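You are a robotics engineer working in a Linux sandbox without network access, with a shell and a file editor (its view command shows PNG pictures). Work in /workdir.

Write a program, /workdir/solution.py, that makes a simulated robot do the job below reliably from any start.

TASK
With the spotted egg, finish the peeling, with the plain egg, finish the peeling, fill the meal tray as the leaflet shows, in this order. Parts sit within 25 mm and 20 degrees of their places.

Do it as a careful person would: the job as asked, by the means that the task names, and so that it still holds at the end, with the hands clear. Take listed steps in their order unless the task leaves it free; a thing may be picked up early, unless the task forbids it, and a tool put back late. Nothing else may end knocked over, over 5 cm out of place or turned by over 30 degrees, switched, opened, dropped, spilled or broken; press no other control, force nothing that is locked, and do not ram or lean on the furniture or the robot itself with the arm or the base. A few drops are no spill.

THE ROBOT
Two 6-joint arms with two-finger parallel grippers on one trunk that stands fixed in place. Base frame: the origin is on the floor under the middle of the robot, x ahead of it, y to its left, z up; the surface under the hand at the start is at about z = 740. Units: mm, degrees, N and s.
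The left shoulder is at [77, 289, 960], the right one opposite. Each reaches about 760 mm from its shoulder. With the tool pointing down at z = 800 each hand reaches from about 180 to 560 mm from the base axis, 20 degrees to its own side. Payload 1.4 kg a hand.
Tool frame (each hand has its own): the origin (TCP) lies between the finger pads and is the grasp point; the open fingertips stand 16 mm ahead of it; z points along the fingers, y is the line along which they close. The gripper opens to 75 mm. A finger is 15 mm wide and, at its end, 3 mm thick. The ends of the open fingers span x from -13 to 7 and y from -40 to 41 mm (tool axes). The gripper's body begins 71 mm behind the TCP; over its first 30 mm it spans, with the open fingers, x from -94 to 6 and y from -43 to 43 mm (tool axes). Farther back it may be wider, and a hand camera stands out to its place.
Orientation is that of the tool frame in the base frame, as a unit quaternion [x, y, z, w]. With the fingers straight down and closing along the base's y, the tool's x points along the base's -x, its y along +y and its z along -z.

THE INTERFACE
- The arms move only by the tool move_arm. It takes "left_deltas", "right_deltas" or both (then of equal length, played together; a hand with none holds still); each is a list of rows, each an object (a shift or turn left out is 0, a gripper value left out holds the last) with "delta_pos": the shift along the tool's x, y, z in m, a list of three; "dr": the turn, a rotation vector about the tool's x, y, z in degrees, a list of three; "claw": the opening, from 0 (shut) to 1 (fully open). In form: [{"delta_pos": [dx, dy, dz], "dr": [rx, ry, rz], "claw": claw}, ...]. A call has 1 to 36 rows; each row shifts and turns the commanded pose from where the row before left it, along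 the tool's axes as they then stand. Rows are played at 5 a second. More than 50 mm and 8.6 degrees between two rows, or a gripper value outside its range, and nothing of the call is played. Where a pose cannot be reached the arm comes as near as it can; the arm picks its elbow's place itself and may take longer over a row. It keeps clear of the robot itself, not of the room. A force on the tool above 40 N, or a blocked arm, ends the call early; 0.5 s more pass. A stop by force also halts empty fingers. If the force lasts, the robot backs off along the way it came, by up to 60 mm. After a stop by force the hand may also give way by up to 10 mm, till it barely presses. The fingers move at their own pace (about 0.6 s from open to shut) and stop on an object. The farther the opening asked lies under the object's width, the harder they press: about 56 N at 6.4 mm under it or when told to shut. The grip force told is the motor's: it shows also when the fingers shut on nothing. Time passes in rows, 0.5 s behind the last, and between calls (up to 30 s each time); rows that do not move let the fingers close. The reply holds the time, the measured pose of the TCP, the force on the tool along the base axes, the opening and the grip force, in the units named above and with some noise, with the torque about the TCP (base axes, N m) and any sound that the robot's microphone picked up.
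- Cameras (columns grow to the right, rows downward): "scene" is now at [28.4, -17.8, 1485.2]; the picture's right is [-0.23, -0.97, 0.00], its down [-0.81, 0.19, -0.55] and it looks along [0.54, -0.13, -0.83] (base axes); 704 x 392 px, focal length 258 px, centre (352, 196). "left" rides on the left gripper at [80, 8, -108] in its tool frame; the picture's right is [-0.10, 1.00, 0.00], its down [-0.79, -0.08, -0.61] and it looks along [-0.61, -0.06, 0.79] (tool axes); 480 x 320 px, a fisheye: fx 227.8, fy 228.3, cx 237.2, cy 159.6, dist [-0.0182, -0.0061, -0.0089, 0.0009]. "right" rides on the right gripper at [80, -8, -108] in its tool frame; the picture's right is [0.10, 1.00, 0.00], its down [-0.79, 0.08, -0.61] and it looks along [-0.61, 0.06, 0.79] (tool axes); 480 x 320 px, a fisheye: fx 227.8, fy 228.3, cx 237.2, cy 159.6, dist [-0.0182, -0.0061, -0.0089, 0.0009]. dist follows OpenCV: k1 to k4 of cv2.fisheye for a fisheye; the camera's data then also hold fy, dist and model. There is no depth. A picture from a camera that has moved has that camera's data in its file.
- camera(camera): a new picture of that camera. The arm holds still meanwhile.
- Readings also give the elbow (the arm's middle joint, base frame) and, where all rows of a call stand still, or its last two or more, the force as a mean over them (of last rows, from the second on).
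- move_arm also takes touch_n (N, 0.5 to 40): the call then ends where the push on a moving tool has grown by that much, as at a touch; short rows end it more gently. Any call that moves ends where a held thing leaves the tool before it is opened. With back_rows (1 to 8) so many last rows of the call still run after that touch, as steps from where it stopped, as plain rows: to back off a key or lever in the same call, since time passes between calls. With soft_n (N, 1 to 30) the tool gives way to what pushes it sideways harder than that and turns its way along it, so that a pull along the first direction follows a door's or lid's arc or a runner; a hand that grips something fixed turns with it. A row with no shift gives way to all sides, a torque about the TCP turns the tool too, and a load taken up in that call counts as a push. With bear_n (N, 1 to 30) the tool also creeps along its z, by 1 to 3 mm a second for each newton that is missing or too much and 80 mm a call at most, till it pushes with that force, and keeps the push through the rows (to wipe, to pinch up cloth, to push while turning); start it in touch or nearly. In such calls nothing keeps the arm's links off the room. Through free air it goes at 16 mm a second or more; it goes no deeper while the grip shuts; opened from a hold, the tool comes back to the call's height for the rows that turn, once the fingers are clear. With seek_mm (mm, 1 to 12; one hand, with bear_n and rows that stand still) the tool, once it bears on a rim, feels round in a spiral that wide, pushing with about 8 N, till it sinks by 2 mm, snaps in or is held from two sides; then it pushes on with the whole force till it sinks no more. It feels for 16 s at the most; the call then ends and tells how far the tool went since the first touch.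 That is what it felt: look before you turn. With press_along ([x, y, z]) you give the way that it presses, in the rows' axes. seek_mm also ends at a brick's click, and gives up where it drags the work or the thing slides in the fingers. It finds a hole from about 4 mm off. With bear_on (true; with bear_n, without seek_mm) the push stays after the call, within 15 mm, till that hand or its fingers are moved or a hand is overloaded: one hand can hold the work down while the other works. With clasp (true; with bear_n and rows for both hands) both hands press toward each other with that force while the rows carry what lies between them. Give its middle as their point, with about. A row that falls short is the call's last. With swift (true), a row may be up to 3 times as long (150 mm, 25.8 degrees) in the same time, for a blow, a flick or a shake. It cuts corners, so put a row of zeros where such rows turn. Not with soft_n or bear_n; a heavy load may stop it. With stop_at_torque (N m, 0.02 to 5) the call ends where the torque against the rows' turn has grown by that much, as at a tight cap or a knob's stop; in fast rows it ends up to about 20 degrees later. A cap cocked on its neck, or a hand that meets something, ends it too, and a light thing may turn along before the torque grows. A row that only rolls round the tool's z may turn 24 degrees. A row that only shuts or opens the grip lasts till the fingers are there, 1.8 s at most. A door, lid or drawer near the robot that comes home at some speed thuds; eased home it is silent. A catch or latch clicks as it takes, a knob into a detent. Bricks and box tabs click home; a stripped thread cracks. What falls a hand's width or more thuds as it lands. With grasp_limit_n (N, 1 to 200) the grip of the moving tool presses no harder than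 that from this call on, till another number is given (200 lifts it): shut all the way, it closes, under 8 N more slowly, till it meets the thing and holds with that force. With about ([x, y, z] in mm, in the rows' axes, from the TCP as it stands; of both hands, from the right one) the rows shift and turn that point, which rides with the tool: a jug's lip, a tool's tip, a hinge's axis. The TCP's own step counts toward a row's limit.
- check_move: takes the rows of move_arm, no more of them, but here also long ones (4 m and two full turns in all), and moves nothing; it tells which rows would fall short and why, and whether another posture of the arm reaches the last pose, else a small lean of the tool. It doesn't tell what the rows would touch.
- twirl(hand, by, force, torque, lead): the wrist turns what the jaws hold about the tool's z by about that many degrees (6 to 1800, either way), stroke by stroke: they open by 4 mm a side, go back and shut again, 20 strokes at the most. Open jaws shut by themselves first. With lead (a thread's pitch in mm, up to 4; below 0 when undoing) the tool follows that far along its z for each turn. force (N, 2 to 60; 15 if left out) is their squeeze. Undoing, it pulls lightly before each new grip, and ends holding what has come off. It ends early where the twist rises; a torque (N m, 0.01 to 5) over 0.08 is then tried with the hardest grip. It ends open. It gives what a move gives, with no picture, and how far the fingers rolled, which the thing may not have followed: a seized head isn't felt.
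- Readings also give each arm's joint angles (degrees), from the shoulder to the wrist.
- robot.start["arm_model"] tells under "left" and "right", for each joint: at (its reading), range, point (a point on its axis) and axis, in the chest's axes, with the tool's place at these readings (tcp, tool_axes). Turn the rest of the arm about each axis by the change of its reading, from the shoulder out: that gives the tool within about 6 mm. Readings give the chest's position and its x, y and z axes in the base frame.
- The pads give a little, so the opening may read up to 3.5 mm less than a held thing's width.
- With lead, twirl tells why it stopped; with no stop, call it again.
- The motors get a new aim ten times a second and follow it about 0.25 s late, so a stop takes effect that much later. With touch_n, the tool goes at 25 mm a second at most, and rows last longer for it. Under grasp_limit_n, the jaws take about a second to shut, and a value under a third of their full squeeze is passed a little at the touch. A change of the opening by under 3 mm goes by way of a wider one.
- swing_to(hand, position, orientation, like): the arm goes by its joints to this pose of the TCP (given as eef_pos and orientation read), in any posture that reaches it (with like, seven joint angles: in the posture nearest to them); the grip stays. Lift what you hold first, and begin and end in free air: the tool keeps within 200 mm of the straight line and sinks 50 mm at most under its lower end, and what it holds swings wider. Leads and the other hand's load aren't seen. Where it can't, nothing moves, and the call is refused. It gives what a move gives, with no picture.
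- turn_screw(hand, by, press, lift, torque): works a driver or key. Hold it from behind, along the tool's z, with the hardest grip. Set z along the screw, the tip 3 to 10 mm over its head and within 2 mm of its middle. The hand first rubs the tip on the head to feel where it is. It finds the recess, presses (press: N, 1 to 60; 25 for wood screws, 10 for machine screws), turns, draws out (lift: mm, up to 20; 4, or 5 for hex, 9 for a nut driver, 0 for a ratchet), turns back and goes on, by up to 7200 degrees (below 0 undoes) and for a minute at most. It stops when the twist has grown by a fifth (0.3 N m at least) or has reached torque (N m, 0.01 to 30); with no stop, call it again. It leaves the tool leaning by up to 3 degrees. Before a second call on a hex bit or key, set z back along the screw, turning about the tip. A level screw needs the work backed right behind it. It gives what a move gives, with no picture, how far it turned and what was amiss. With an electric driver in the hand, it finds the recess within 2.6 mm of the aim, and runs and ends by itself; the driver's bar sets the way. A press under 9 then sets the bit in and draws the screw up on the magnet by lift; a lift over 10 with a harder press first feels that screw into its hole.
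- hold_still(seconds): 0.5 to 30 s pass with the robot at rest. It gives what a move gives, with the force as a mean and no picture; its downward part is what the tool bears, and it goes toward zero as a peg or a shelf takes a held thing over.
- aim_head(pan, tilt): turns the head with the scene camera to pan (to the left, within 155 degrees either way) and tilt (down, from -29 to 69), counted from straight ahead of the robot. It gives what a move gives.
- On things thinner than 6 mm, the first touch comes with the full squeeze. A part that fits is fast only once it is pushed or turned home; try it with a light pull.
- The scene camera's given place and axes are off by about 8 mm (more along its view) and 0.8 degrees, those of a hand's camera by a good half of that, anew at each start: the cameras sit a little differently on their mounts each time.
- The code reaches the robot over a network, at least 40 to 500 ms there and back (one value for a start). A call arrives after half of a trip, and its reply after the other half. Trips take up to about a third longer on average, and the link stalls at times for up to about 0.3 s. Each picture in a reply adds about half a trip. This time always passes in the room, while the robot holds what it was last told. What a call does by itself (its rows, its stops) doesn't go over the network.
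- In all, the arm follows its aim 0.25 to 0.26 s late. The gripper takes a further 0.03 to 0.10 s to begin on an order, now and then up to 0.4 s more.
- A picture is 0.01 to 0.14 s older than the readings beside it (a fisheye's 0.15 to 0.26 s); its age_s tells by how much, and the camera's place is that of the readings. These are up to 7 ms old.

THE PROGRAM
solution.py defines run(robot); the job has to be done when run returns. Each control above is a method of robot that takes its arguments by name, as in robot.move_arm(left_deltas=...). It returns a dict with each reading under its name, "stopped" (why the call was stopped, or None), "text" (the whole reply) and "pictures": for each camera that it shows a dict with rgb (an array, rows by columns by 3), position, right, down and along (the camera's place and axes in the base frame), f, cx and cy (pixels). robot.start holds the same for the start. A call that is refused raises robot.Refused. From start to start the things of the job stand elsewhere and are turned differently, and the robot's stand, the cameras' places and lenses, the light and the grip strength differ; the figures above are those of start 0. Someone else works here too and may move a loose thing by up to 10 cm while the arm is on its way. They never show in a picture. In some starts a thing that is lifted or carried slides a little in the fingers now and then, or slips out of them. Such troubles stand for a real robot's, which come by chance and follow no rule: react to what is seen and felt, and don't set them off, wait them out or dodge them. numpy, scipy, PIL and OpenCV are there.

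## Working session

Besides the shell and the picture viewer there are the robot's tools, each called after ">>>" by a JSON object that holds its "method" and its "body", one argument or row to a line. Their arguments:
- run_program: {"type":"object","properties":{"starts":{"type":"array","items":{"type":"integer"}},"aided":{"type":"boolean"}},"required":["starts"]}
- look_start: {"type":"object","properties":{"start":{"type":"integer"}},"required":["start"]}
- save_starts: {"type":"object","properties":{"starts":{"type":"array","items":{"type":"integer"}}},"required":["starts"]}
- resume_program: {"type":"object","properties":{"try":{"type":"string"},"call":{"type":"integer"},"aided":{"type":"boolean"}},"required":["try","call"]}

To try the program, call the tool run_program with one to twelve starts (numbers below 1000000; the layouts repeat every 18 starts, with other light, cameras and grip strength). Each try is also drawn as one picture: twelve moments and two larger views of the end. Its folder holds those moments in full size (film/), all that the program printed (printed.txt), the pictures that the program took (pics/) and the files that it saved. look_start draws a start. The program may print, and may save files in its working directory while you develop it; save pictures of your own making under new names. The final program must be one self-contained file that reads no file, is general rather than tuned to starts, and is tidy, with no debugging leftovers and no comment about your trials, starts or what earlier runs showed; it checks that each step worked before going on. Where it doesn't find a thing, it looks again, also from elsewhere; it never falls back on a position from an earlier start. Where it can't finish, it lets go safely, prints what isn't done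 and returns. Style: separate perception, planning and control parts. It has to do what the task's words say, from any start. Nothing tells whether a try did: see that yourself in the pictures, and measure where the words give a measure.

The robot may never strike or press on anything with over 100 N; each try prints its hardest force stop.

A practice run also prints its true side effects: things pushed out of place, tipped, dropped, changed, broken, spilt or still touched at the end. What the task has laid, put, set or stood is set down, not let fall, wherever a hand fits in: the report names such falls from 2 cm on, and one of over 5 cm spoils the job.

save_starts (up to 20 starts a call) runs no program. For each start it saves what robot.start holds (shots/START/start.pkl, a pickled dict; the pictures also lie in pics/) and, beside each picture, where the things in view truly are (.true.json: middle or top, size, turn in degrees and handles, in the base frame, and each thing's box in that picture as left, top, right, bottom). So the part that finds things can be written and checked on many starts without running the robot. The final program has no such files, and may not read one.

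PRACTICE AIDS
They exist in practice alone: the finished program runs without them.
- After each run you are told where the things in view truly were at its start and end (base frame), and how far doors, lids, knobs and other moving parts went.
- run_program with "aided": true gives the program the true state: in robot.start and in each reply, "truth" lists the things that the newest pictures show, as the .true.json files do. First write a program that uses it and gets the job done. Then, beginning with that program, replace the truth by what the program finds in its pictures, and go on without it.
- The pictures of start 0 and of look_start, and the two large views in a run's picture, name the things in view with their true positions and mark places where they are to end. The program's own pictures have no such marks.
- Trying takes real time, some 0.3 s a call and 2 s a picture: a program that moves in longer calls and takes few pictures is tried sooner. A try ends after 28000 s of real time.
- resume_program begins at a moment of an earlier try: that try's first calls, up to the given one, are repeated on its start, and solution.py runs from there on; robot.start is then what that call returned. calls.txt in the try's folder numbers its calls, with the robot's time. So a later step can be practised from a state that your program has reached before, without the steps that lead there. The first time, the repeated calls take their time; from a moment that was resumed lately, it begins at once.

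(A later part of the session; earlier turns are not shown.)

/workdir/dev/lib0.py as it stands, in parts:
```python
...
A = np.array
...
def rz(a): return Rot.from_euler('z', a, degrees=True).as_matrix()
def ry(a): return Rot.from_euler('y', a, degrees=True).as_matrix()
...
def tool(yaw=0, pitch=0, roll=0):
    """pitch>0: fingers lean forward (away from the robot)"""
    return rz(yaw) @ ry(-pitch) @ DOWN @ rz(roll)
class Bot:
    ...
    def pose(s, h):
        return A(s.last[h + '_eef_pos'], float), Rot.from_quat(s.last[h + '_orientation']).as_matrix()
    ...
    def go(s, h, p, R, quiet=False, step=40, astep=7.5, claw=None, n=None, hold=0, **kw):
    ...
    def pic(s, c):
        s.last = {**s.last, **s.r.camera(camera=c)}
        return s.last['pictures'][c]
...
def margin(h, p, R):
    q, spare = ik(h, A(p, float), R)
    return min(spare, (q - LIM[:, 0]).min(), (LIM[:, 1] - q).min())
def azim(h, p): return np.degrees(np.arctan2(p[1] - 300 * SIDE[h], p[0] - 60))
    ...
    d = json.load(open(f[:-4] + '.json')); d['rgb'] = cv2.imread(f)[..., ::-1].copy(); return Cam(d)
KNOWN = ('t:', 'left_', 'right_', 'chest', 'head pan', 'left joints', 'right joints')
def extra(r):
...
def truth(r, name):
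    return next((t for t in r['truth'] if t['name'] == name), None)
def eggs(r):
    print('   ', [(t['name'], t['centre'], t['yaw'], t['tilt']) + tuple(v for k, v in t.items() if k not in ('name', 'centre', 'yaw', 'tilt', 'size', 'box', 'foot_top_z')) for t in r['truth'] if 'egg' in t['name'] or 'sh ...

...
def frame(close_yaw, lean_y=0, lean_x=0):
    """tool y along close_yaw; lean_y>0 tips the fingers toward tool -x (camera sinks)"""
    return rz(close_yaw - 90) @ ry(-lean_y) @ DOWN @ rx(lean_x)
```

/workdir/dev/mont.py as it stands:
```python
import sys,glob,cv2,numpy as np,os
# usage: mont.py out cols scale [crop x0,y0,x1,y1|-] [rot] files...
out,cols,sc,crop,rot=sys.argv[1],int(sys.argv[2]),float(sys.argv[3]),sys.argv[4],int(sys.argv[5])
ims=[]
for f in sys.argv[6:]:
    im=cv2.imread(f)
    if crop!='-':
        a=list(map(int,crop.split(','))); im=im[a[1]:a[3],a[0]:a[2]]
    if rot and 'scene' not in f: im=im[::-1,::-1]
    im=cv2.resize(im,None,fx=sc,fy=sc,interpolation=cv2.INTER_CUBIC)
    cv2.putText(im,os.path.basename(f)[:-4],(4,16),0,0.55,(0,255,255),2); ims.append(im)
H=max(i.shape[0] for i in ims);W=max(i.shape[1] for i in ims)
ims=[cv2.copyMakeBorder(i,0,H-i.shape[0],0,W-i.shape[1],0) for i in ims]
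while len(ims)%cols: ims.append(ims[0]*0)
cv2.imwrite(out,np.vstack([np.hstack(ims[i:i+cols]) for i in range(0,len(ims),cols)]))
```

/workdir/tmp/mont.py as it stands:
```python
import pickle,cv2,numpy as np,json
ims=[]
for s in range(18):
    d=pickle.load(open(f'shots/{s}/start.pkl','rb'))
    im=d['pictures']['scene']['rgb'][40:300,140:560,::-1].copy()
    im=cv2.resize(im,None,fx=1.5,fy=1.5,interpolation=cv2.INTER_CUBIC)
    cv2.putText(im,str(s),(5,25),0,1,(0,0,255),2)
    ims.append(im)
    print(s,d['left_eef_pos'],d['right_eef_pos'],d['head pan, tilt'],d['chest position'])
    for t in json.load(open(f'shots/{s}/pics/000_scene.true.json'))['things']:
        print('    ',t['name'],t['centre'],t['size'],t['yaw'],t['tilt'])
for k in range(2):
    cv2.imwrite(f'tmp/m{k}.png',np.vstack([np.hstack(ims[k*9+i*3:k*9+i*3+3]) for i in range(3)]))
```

View /workdir/tmp/b.png

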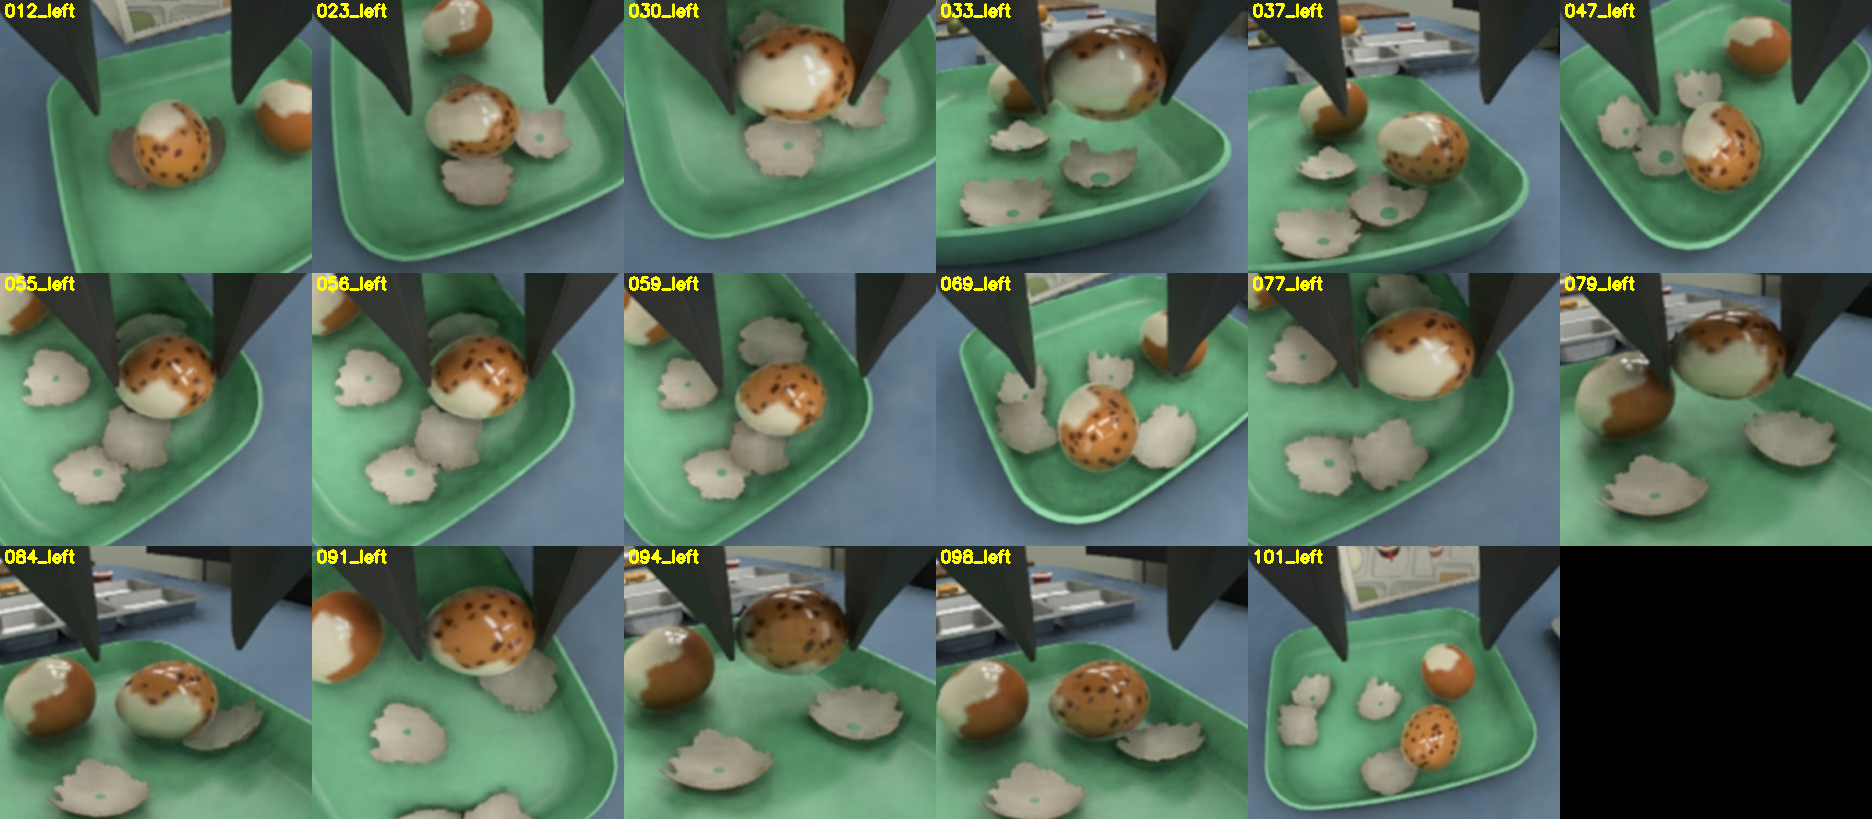

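```bash
cd /workdir; D=runs/009_start0; python3 dev/mont.py tmp/b.png 4 3.5 160,70,300,200 1 $D/pics/0{12,23,30,33,37,47,55,69,77,79,91,94}_left.png
```

```text
(no output)
```

View /workdir/tmp/b.png

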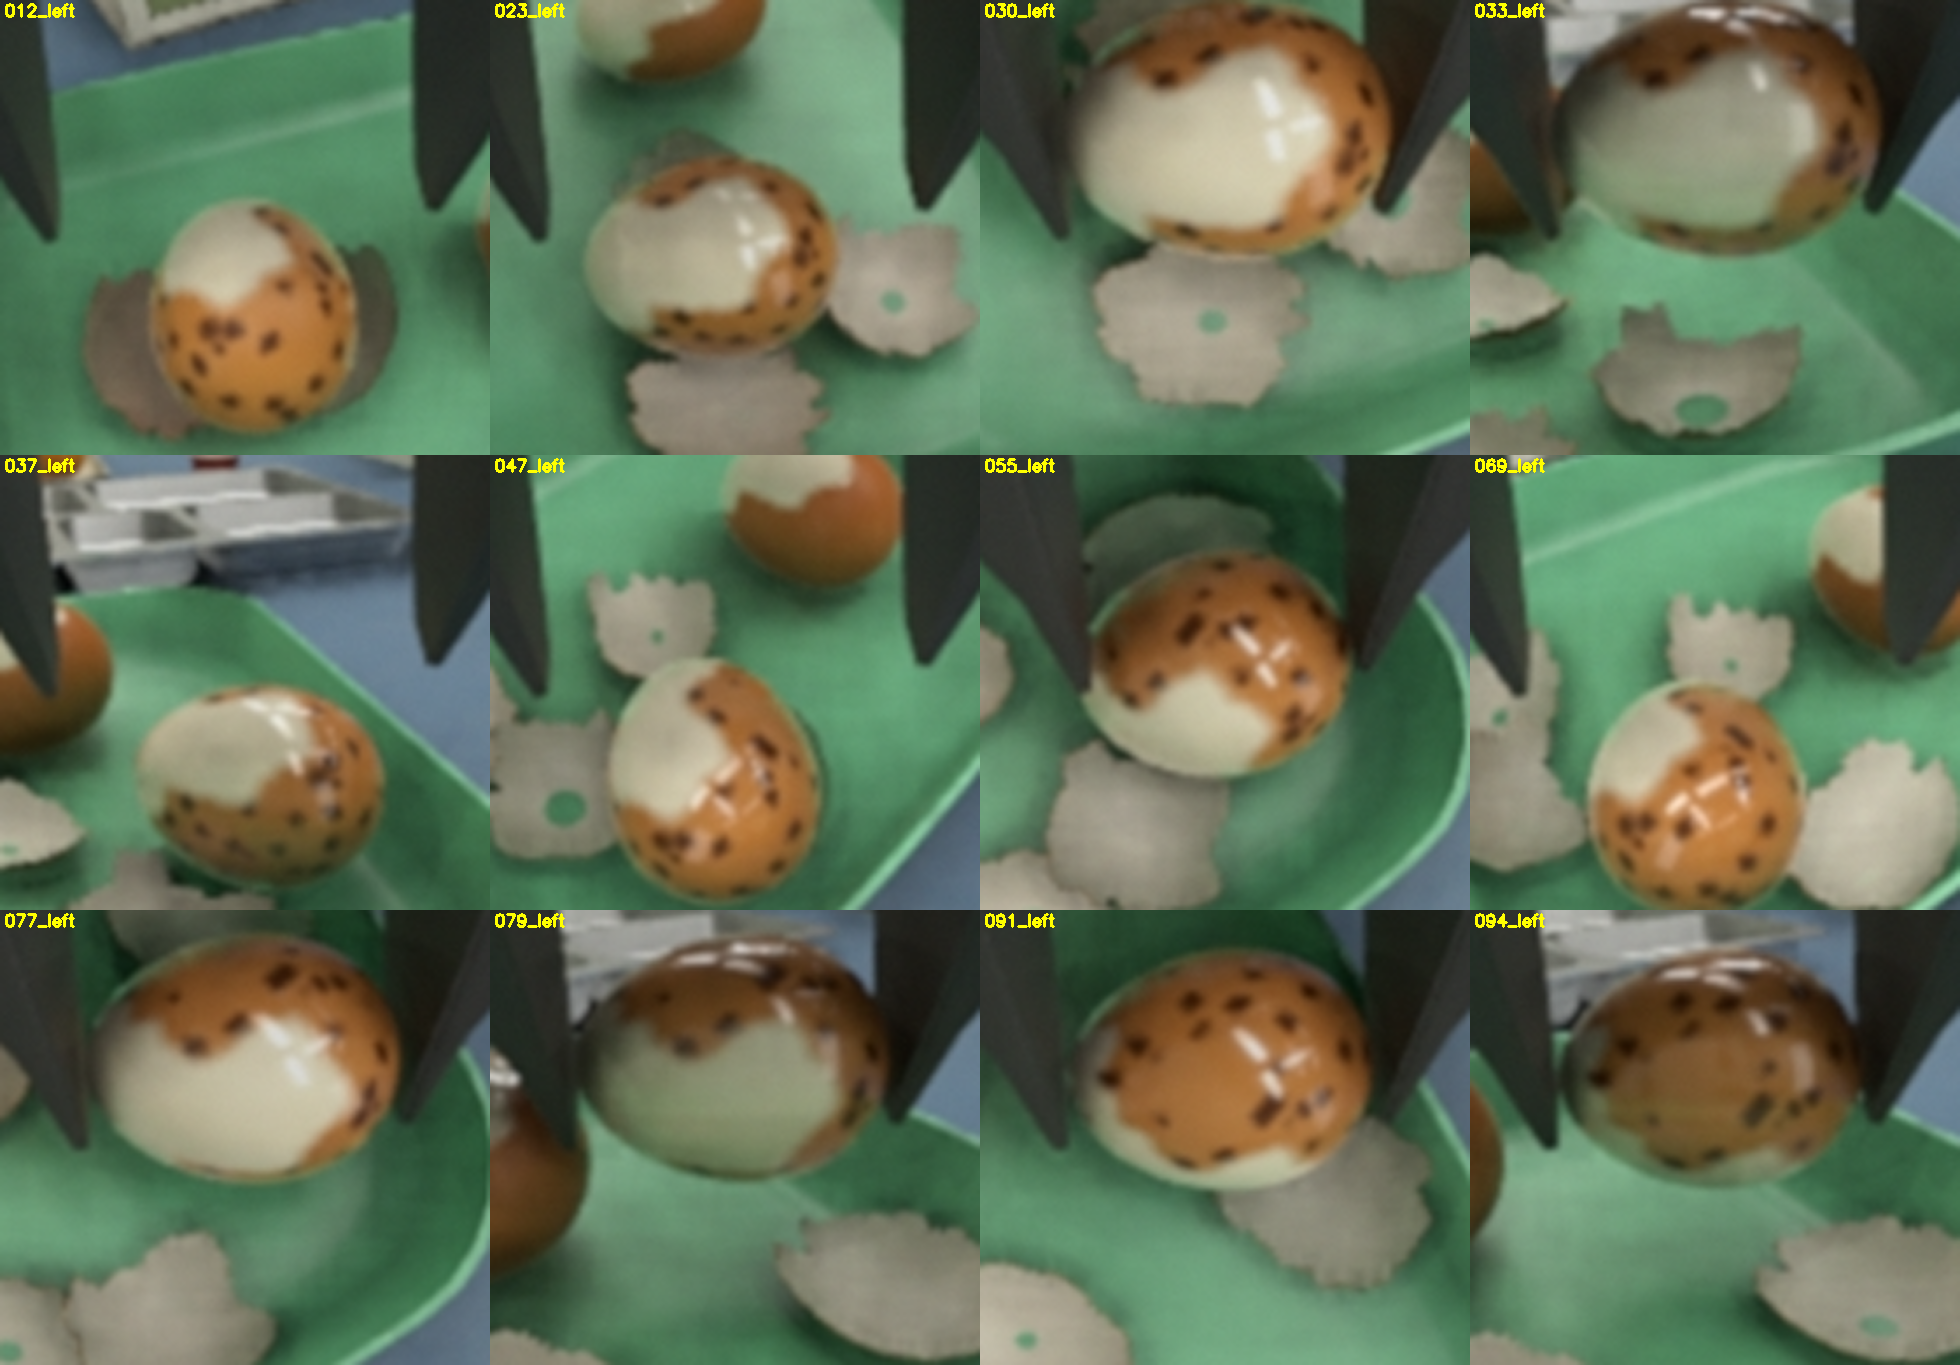

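```bash
cd /workdir; D=runs/009_start0; ls $D/film; python3 - <<'E'
import cv2,glob,numpy as np
D='/workdir/runs/009_start0'
f=cv2.imread(D+'/film.png'); print(f.shape)
a=cv2.resize(f[600:,:],None,fx=1.5,fy=1.5,interpolation=cv2.INTER_CUBIC)
g=sorted(glob.glob(D+'/film/*'))
b=np.hstack([cv2.resize(cv2.imread(x)[165:240,210:300],(480,400),interpolation=cv2.INTER_CUBIC) for x in (g[3],g[6],g[9],g[11])])
print(cv2.imread(g[0]).shape)
cv2.imwrite('/workdir/tmp/b.png',np.vstack([a,b]))
E
```

```text
00_0s.png
01_10s.png
02_17s.png
03_29s.png
04_43s.png
05_56s.png
06_62s.png
07_75s.png
08_87s.png
09_98s.png
10_105s.png
11_112s.png
(1000, 1280, 3)
(400, 640, 3)
```

View /workdir/tmp/b.png

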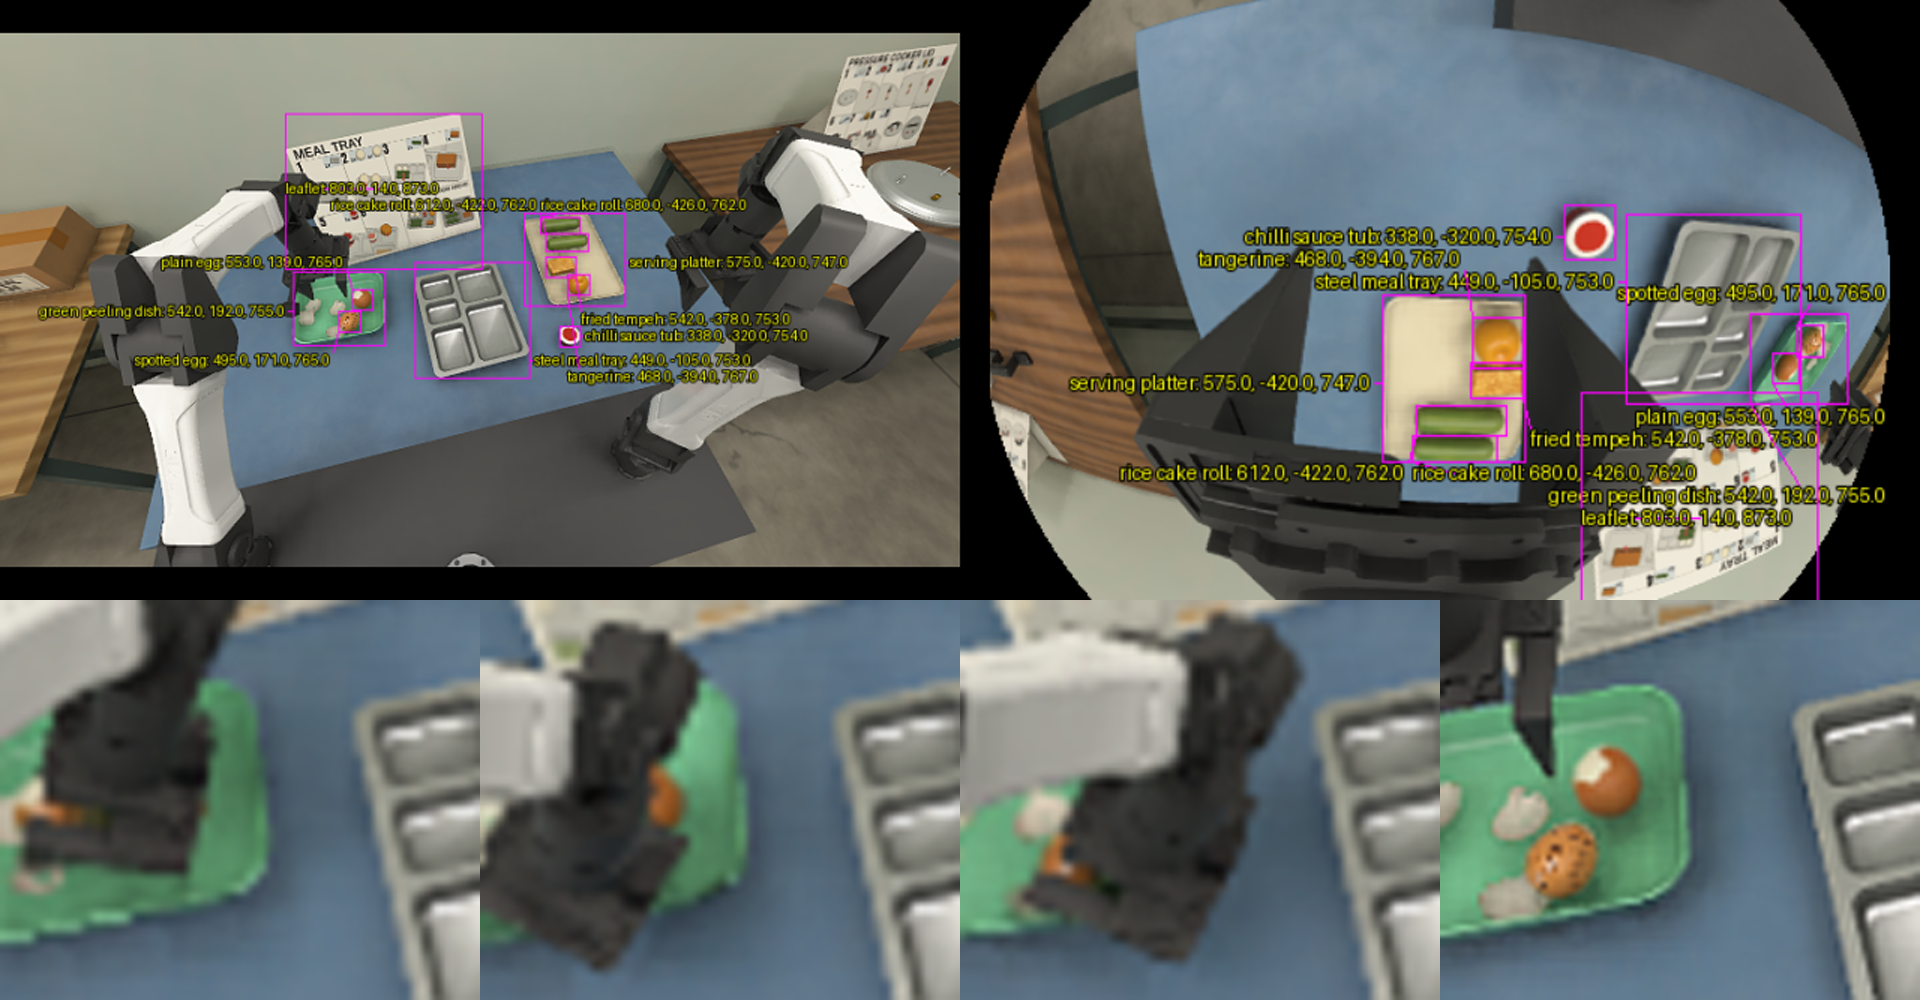

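```bash
cd /workdir; sed -n 64,72p runs/009_start0/calls.txt; python3 - <<'E'
s=open('/workdir/dev/lib0.py').read()
s=s.replace("'right joints')","'right joints', 'stops so far')")
s+='''
def pick_frame(h, p, close_yaw, leans=(0, 6, 12, 18, 24), m=6):
    best = None
    for l in leans:
        for cy in (close_yaw, close_yaw + 180):
            az = azim(h, p)
            R = rz(az) @ ry(-l) @ rz(-az) @ frame(cy)
            g = min(margin(h, p, R), margin(h, p + A([0, 0, 55]), R))
            if g > m and (best is None or g > best[0]): best = (g, R)
        if best: return best[1]
'''
open('/workdir/dev/lib0.py','w').write(s)
E
cat > dev/e4.py <<'E'
def run(robot):
    b = Bot(robot); H='left'
    def fine(p,R,**k):
        b.go(H,p,R,quiet=True,**k)
        e=p-b.pose(H)[0]
        if np.linalg.norm(e)>2: b.go(H,p+e*.6,R,quiet=True,hold=1)
    def look(name):
        p,Q=b.cmd[H]
        b.go(H, p, Q, claw=0.95, hold=1, quiet=True)
        b.go(H, [p[0],p[1],820], Q, quiet=True); b.pic(H); t=truth(b.last,name); eggs(b.last)
        return A(t['centre']), t['yaw']
    def rub(c,R,claw):
        b.go(H, c+[0,0,55], R, claw=claw, quiet=True)
        fine(c+[0,0,12], R, step=20)
        b.go(H, b.cmd[H][0], R, claw=0, hold=4, grasp_limit_n=4, quiet=True)
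        b.go(H, c+[0,0,-25], R, step=4, hold=1)
        b.go(H, b.pose(H)[0], R, step=15, quiet=True)
    n='spotted egg'
    c,yaw=look(n)
    for da in (90,50,130,0,90):
        rub(c,pick_frame(H,c,yaw+da),.95); c,yaw=look(n)
    R=pick_frame(H,c,yaw+90)
    b.go(H, c+[0,0,55], R, claw=.9, quiet=True)
    fine(c+[0,0,4], R, step=20)
    b.go(H, b.cmd[H][0], R, claw=0, hold=4, grasp_limit_n=6)
    b.go(H, c+[0,0,100], R); b.pic(H)
    E=A([420,60,900.])
    b.go(H, E, tool(-35,10))
    Rr=tool(55,60)
    for roll in (0,-60,-110,60):
        b.go(H,E,tool(-35,10,roll),quiet=True)
        b.go('right', E-Rr@A([75,0,20.])-Rr[:,2]*20, Rr); b.pic('right')
        b.go('right', E-Rr@A([75,0,20.])-Rr[:,2]*90, Rr,quiet=True)
E
cat dev/lib0.py dev/e4.py > solution.py
```

```text
64 90.0 s move_arm
65 90.0 s camera
66 91.5 s move_arm
67 92.6 s move_arm
68 93.6 s move_arm
69 93.7 s camera
70 96.1 s move_arm
71 97.3 s move_arm
72 98.4 s move_arm
```

>>> {"method": "resume_program", "body": {
  "try": "runs/009_start0",
  "call": 69,
  "aided": true
}}

```text
start 0: the program ran to its end; ended at 203 s after 68 calls; force stops 0; side effects: lunch a egg is still touched; picture: runs/010_start0/film.png
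truly, at the start (base frame, mm): spotted egg middle [540.0, 220.0, 765.0], turned -16.0 degrees; plain egg middle [535.0, 138.0, 765.0], turned 9.0 degrees; steel meal tray middle [449.0, -105.0, 753.0], turned 2.0 degrees; rice cake roll middle [680.0, -426.0, 762.0], turned -93.0 degrees; rice cake roll middle [612.0, -422.0, 762.0], turned -93.0 degrees; fried tempeh middle [542.0, -378.0, 753.0], turned -88.0 degrees; chilli sauce tub middle [338.0, -320.0, 754.0], turned 16.0 degrees; tangerine middle [468.0, -394.0, 767.0], turned -93.0 degrees; green peeling dish middle [540.0, 180.0, 755.0], turned -90.0 degrees; serving platter middle [575.0, -420.0, 747.0], turned -93.0 degrees
truly, at the end (base frame, mm): spotted egg middle [418.0, 69.0, 902.0], turned 89.0 degrees; plain egg middle [526.0, 125.0, 765.0], turned 5.0 degrees; steel meal tray middle [449.0, -105.0, 753.0], turned 2.0 degrees; chilli sauce tub middle [338.0, -320.0, 754.0], turned 16.0 degrees; tangerine middle [468.0, -394.0, 767.0], turned -93.0 degrees; green peeling dish middle [532.0, 173.0, 755.0], turned -102.0 degrees; leaflet middle [804.0, 14.0, 873.0], turned -83.0 degrees
115.9 left cmd [593. 216. 740.] err [10.4  1.  34.2] rot [ 0.2 -2.7  0.4] F [-0.6, -0.1, 5.2] op 43.9 6.7 stop None
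    [('spotted egg', [608.0, 220.0, 766.0], -73.0, 90), ('plain egg', [549.0, 125.0, 765.0], 10.0, 26)]
t 129.4 left cmd [608. 220. 741.] err [10.3 -0.3 41.6] rot [ 0.2 -3.   0.1] F [-3.6, 1.0, 8.6] op 42.1 6.6 stop None
UNREACHABLE left [618.3 219.7 820. ] (array([  12.7,   79.1,   13.8,   81.1,   90.5, -100.3]), np.float64(-2.5102054658531188))
    [('spotted egg', [609.0, 207.0, 765.0], -97.0, 77), ('plain egg', [551.0, 128.0, 765.0], 9.0, 26)]
t 141.8 left cmd [609. 207. 740.] err [10.9  0.1 32.7] rot [-0.2 -2.8  0.5] F [-1.2, -0.6, 4.9] op 48.4 4.9 stop None
    [('spotted egg', [630.0, 209.0, 765.0], -95.0, 103), ('plain egg', [558.0, 132.0, 765.0], 6.0, 26)]
t 154.4 left cmd [630. 209. 740.] err [ 7.6 -1.  23.6] rot [-0.1 -1.8 -0. ] F [-1.1, 0.0, 4.6] op 54.7 1.4 stop None
UNREACHABLE left [637.6 208.  820. ] (array([ 8.7, 79.1, 13.8, 63.1, 89.9,  3.8]), np.float64(-0.2693138971638973))
    [('spotted egg', [636.0, 211.0, 765.0], -96.0, 103), ('plain egg', [565.0, 132.0, 765.0], 5.0, 26)]
t 168.2 left cmd [636. 211. 740.] err [15.5 -2.  28.9] rot [-0.5 -3.9 -0.2] F [-0.8, -0.4, 2.4] op 42.5 4.8 stop None
    [('spotted egg', [646.0, 211.0, 766.0], -98.0, 90), ('plain egg', [572.0, 130.0, 765.0], 6.0, 26)]
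t 178.1 left cmd [643.7 211.8 762.5] err [ 5.7 -0.8  9.5] rot [ 0.1 -1.5 -0. ] F [0.3, -0.1, 0.3] op 42.7 6.6 stop None
UNREACHABLE left [646. 211. 866.] (array([ 4. , 74.9, 13.8, 73.3, 88.6, 86.2]), np.float64(-1.3694868022115543))
t 182.0 left cmd [420.  60. 900.] err [ 1.8  0.  -3.1] rot [0.2 0.1 0.6] F [-0.4, 0.3, -0.8] op 42.6 6.3 stop None
t 186.1 right cmd [421.6  62.3 985. ] err [-14.1 -47.8  -3.3] rot [-2.7  5.  -4.4] F [-2.7, -2.2, -0.9] op 74.7 0.1 stop None
   >> ['right hand out of reach, approached as far as the arm can: row 14 (row 14: the arm would meet the other arm; short by 4.0 mm and 1.0 degrees)']
t 190.4 right cmd [421.6  62.3 985. ] err [-12.9 -42.2   0.1] rot [-2.3  4.4 -3.5] F [-1.8, -2.1, -0.3] op 74.7 0.0 stop None
t 194.5 right cmd [421.6  62.3 985. ] err [ 10.1 -63.8  21. ] rot [-2.5 -0.3 -8.2] F [-1.5, -9.6, 4.8] op 74.4 0.1 stop None
t 201.6 right cmd [421.6  62.3 985. ] err [-38.9 -87.8  42.5] rot [-2.1  2.7 -4.3] F [0.8, -0.2, 0.2] op 75.0 0.0 stop None
   >> ['right hand out of reach, approached as far as the arm can: row 1 (row 1: the arm would meet the other arm; short by 36.0 mm and 0.0 degrees)']
```

```bash
cd /workdir; D=$(ls -d runs/* | tail -1); echo $D;  python3 dev/mont.py tmp/b.png 4 2 120,10,360,220 1 $(ls $D/pics/*_{left,right}.png | sort| tail -12 )
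```

```text
runs/010_start0
```

View /workdir/tmp/b.png

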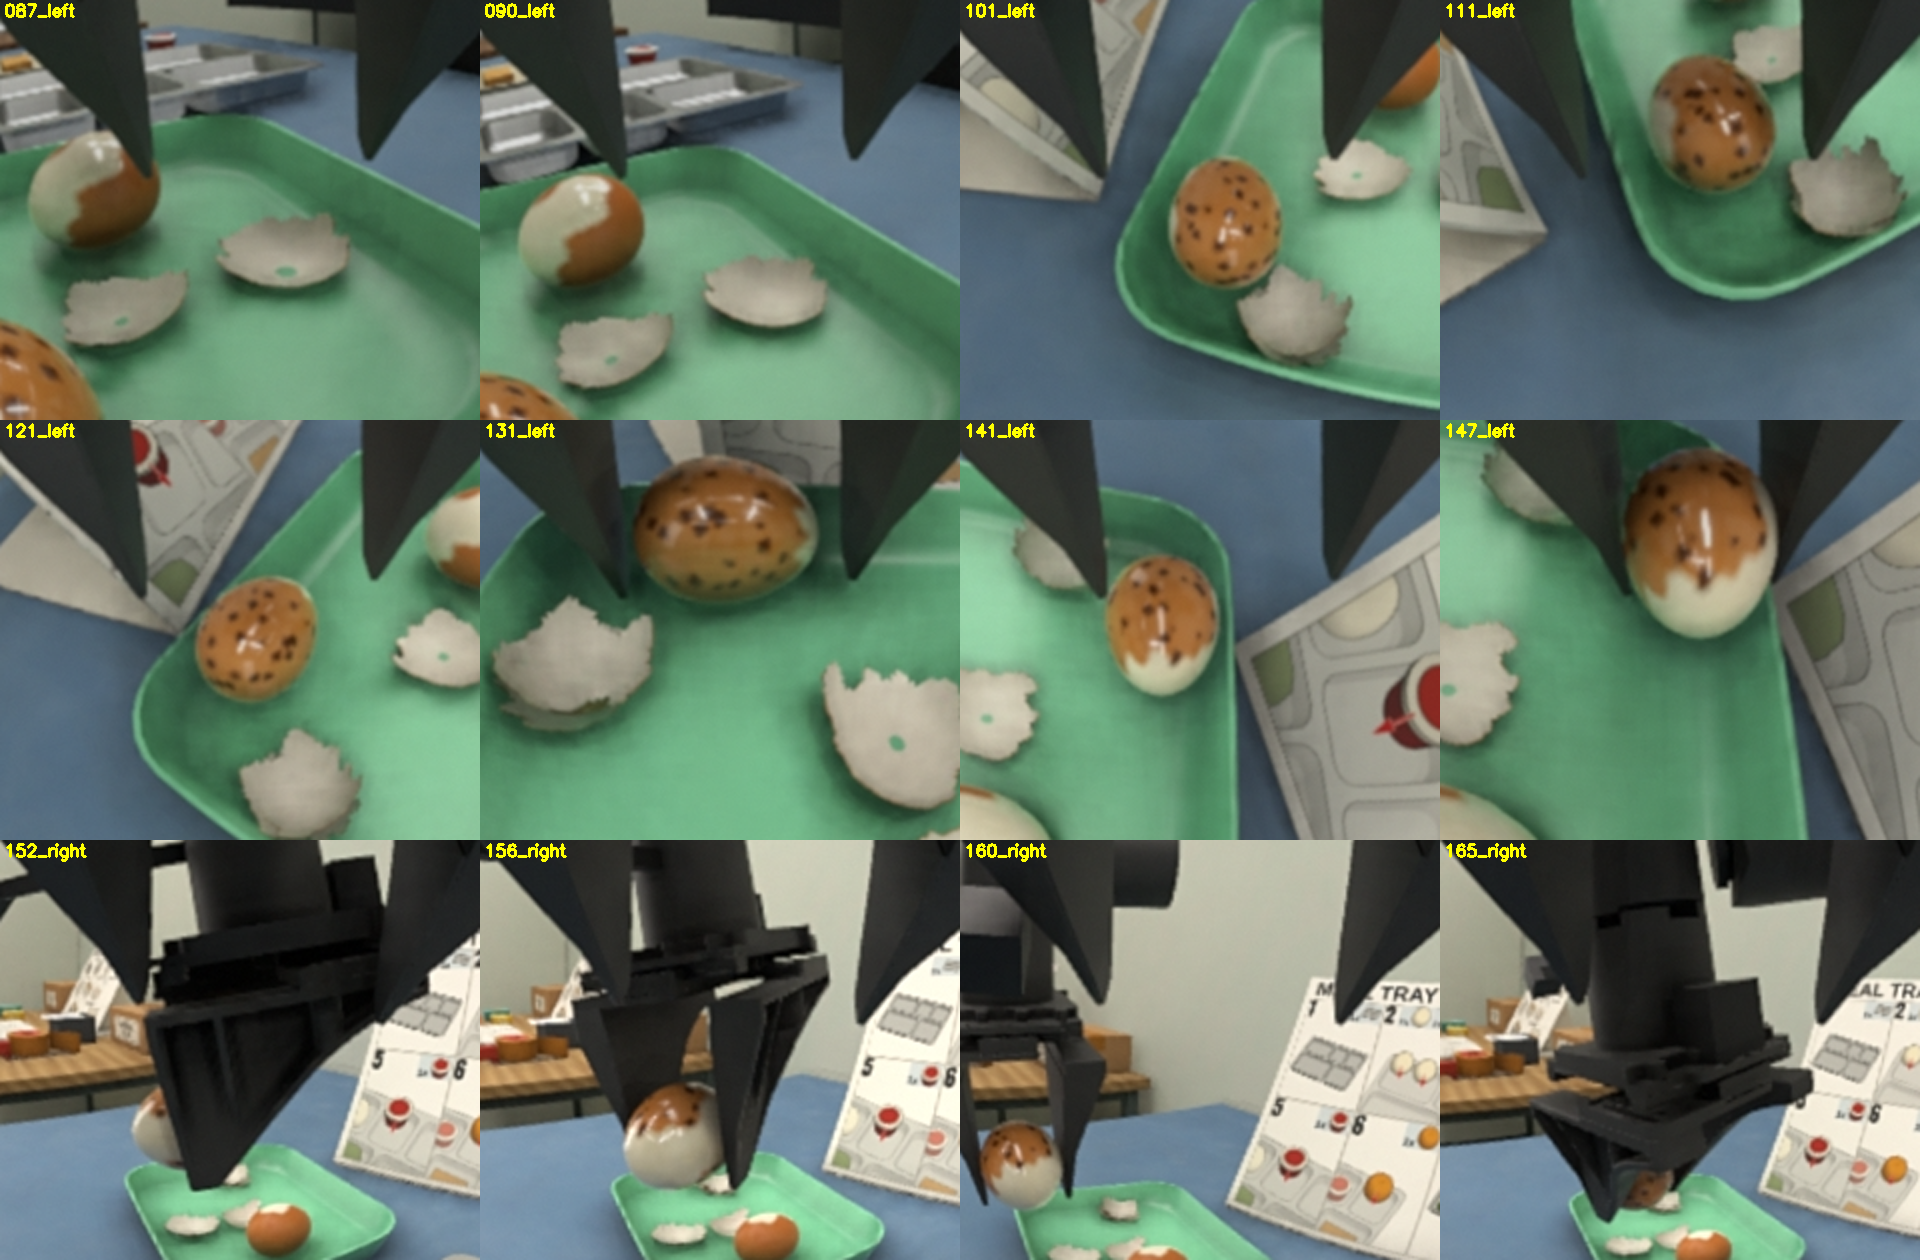

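```bash
cd /workdir; cat > dev/e5.py <<'E'
def run(robot):
    b = Bot(robot); H='left'
    def fine(p,R,**k):
        b.go(H,p,R,quiet=True,**k)
        e=p-b.pose(H)[0]
        if np.linalg.norm(e)>2: b.go(H,p+e*.6,R,quiet=True,hold=1)
    def look(name):
        p,Q=b.cmd[H]
        b.go(H, p, Q, claw=0.95, hold=1, quiet=True)
        b.go(H, [p[0],p[1],820], Q, quiet=True); b.pic(H); t=truth(b.last,name); eggs(b.last)
        return A(t['centre']), t['yaw']
    def rub(c,R,claw):
        b.go(H, c+[0,0,55], R, claw=claw, quiet=True)
        fine(c+[0,0,12], R, step=20)
        b.go(H, b.cmd[H][0], R, claw=0, hold=4, grasp_limit_n=3, quiet=True)
        b.go(H, c+[-7,2,-22], R, step=3, hold=1)
        b.go(H, b.pose(H)[0], R, step=15, quiet=True)
    def close(c):
        R=tool(-12,42)
        b.go(H,c+[0,0,110],R,quiet=True,claw=1)
        for d in (100,70,52):
            cam=c+rz(-12)@A([-np.cos(.62),0,np.sin(.62)])*d
            fine(cam-R@A([80,8,-108.]),R,step=15,hold=1); b.pic(H)
        b.go(H,c+[0,0,110],R,quiet=True)
    n='plain egg'
    t=truth(robot.start,n); c=A(t['centre']); yaw=t['yaw']
    close(c)
    rub(c,pick_frame(H,c,yaw),1); c,yaw=look(n)
    close(c)
    rub(c,pick_frame(H,c,yaw+90),.8); c,yaw=look(n)
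    close(c)
E
cat dev/lib0.py dev/e5.py > solution.py
```

```text
(no output)
```

>>> {"method": "run_program", "body": {
  "starts": [1],
  "aided": true
}}

```text
start 1: the program ran to its end; ended at 84 s after 51 calls; force stops 0; side effects: none; picture: runs/011_start1/film.png
truly, at the start (base frame, mm): spotted egg middle [540.0, 270.0, 765.0], turned -16.0 degrees; plain egg middle [535.0, 188.0, 765.0], turned 9.0 degrees; steel meal tray middle [435.0, -86.0, 753.0], turned -4.0 degrees; rice cake roll middle [569.0, -483.0, 758.0], turned 22.0 degrees; rice cake roll middle [672.0, -114.0, 758.0], turned 29.0 degrees; fried tempeh middle [586.0, -329.0, 753.0], turned -96.0 degrees; chilli sauce tub middle [525.0, -377.0, 758.0], turned -90.0 degrees; tangerine middle [457.0, -305.0, 767.0], turned -90.0 degrees; green peeling dish middle [540.0, 230.0, 755.0], turned -90.0 degrees; serving platter middle [565.0, -325.0, 747.0], turned -90.0 degrees
truly, at the end (base frame, mm): spotted egg middle [556.0, 220.0, 765.0], turned -3.0 degrees; plain egg middle [557.0, 125.0, 765.0], turned -36.0 degrees; steel meal tray middle [435.0, -86.0, 753.0], turned -4.0 degrees; rice cake roll middle [569.0, -483.0, 758.0], turned 22.0 degrees; rice cake roll middle [672.0, -114.0, 758.0], turned 29.0 degrees; fried tempeh middle [586.0, -329.0, 753.0], turned -96.0 degrees; chilli sauce tub middle [525.0, -377.0, 758.0], turned -90.0 degrees; tangerine middle [457.0, -305.0, 767.0], turned -90.0 degrees; green peeling dish middle [564.0, 199.0, 755.0], turned -82.0 degrees; serving platter middle [565.0, -325.0, 747.0], turned -90.0 degrees; leaflet middle [876.0, -173.0, 873.0], turned -91.0 degrees
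t 30.8 left cmd [528. 190. 743.] err [ 5.7  2.6 15.9] rot [ 0.7 -0.9  0.3] F [1.5, -0.6, 8.0] op 0.0 5.6 stop None
    [('spotted egg', [553.0, 252.0, 765.0], -9.0, 26), ('plain egg', [548.0, 134.0, 766.0], -36.0, 13)]
t 63.6 left cmd [541. 136. 744.] err [ 9.8  0.5 27.6] rot [-0.2 -1.8  0.2] F [-0.3, 0.9, 8.6] op 43.2 4.3 stop None
    [('spotted egg', [551.0, 223.0, 765.0], -4.0, 26), ('plain egg', [549.0, 127.0, 765.0], -37.0, 26)]
```

```bash
cd /workdir; D=$(ls -d runs/* | tail -1); echo $D;  python3 dev/mont.py tmp/b.png 4 1.6 90,0,390,220 1 $(ls $D/pics/*_left.png | sort| tail -11 )
```

```text
runs/011_start1
```

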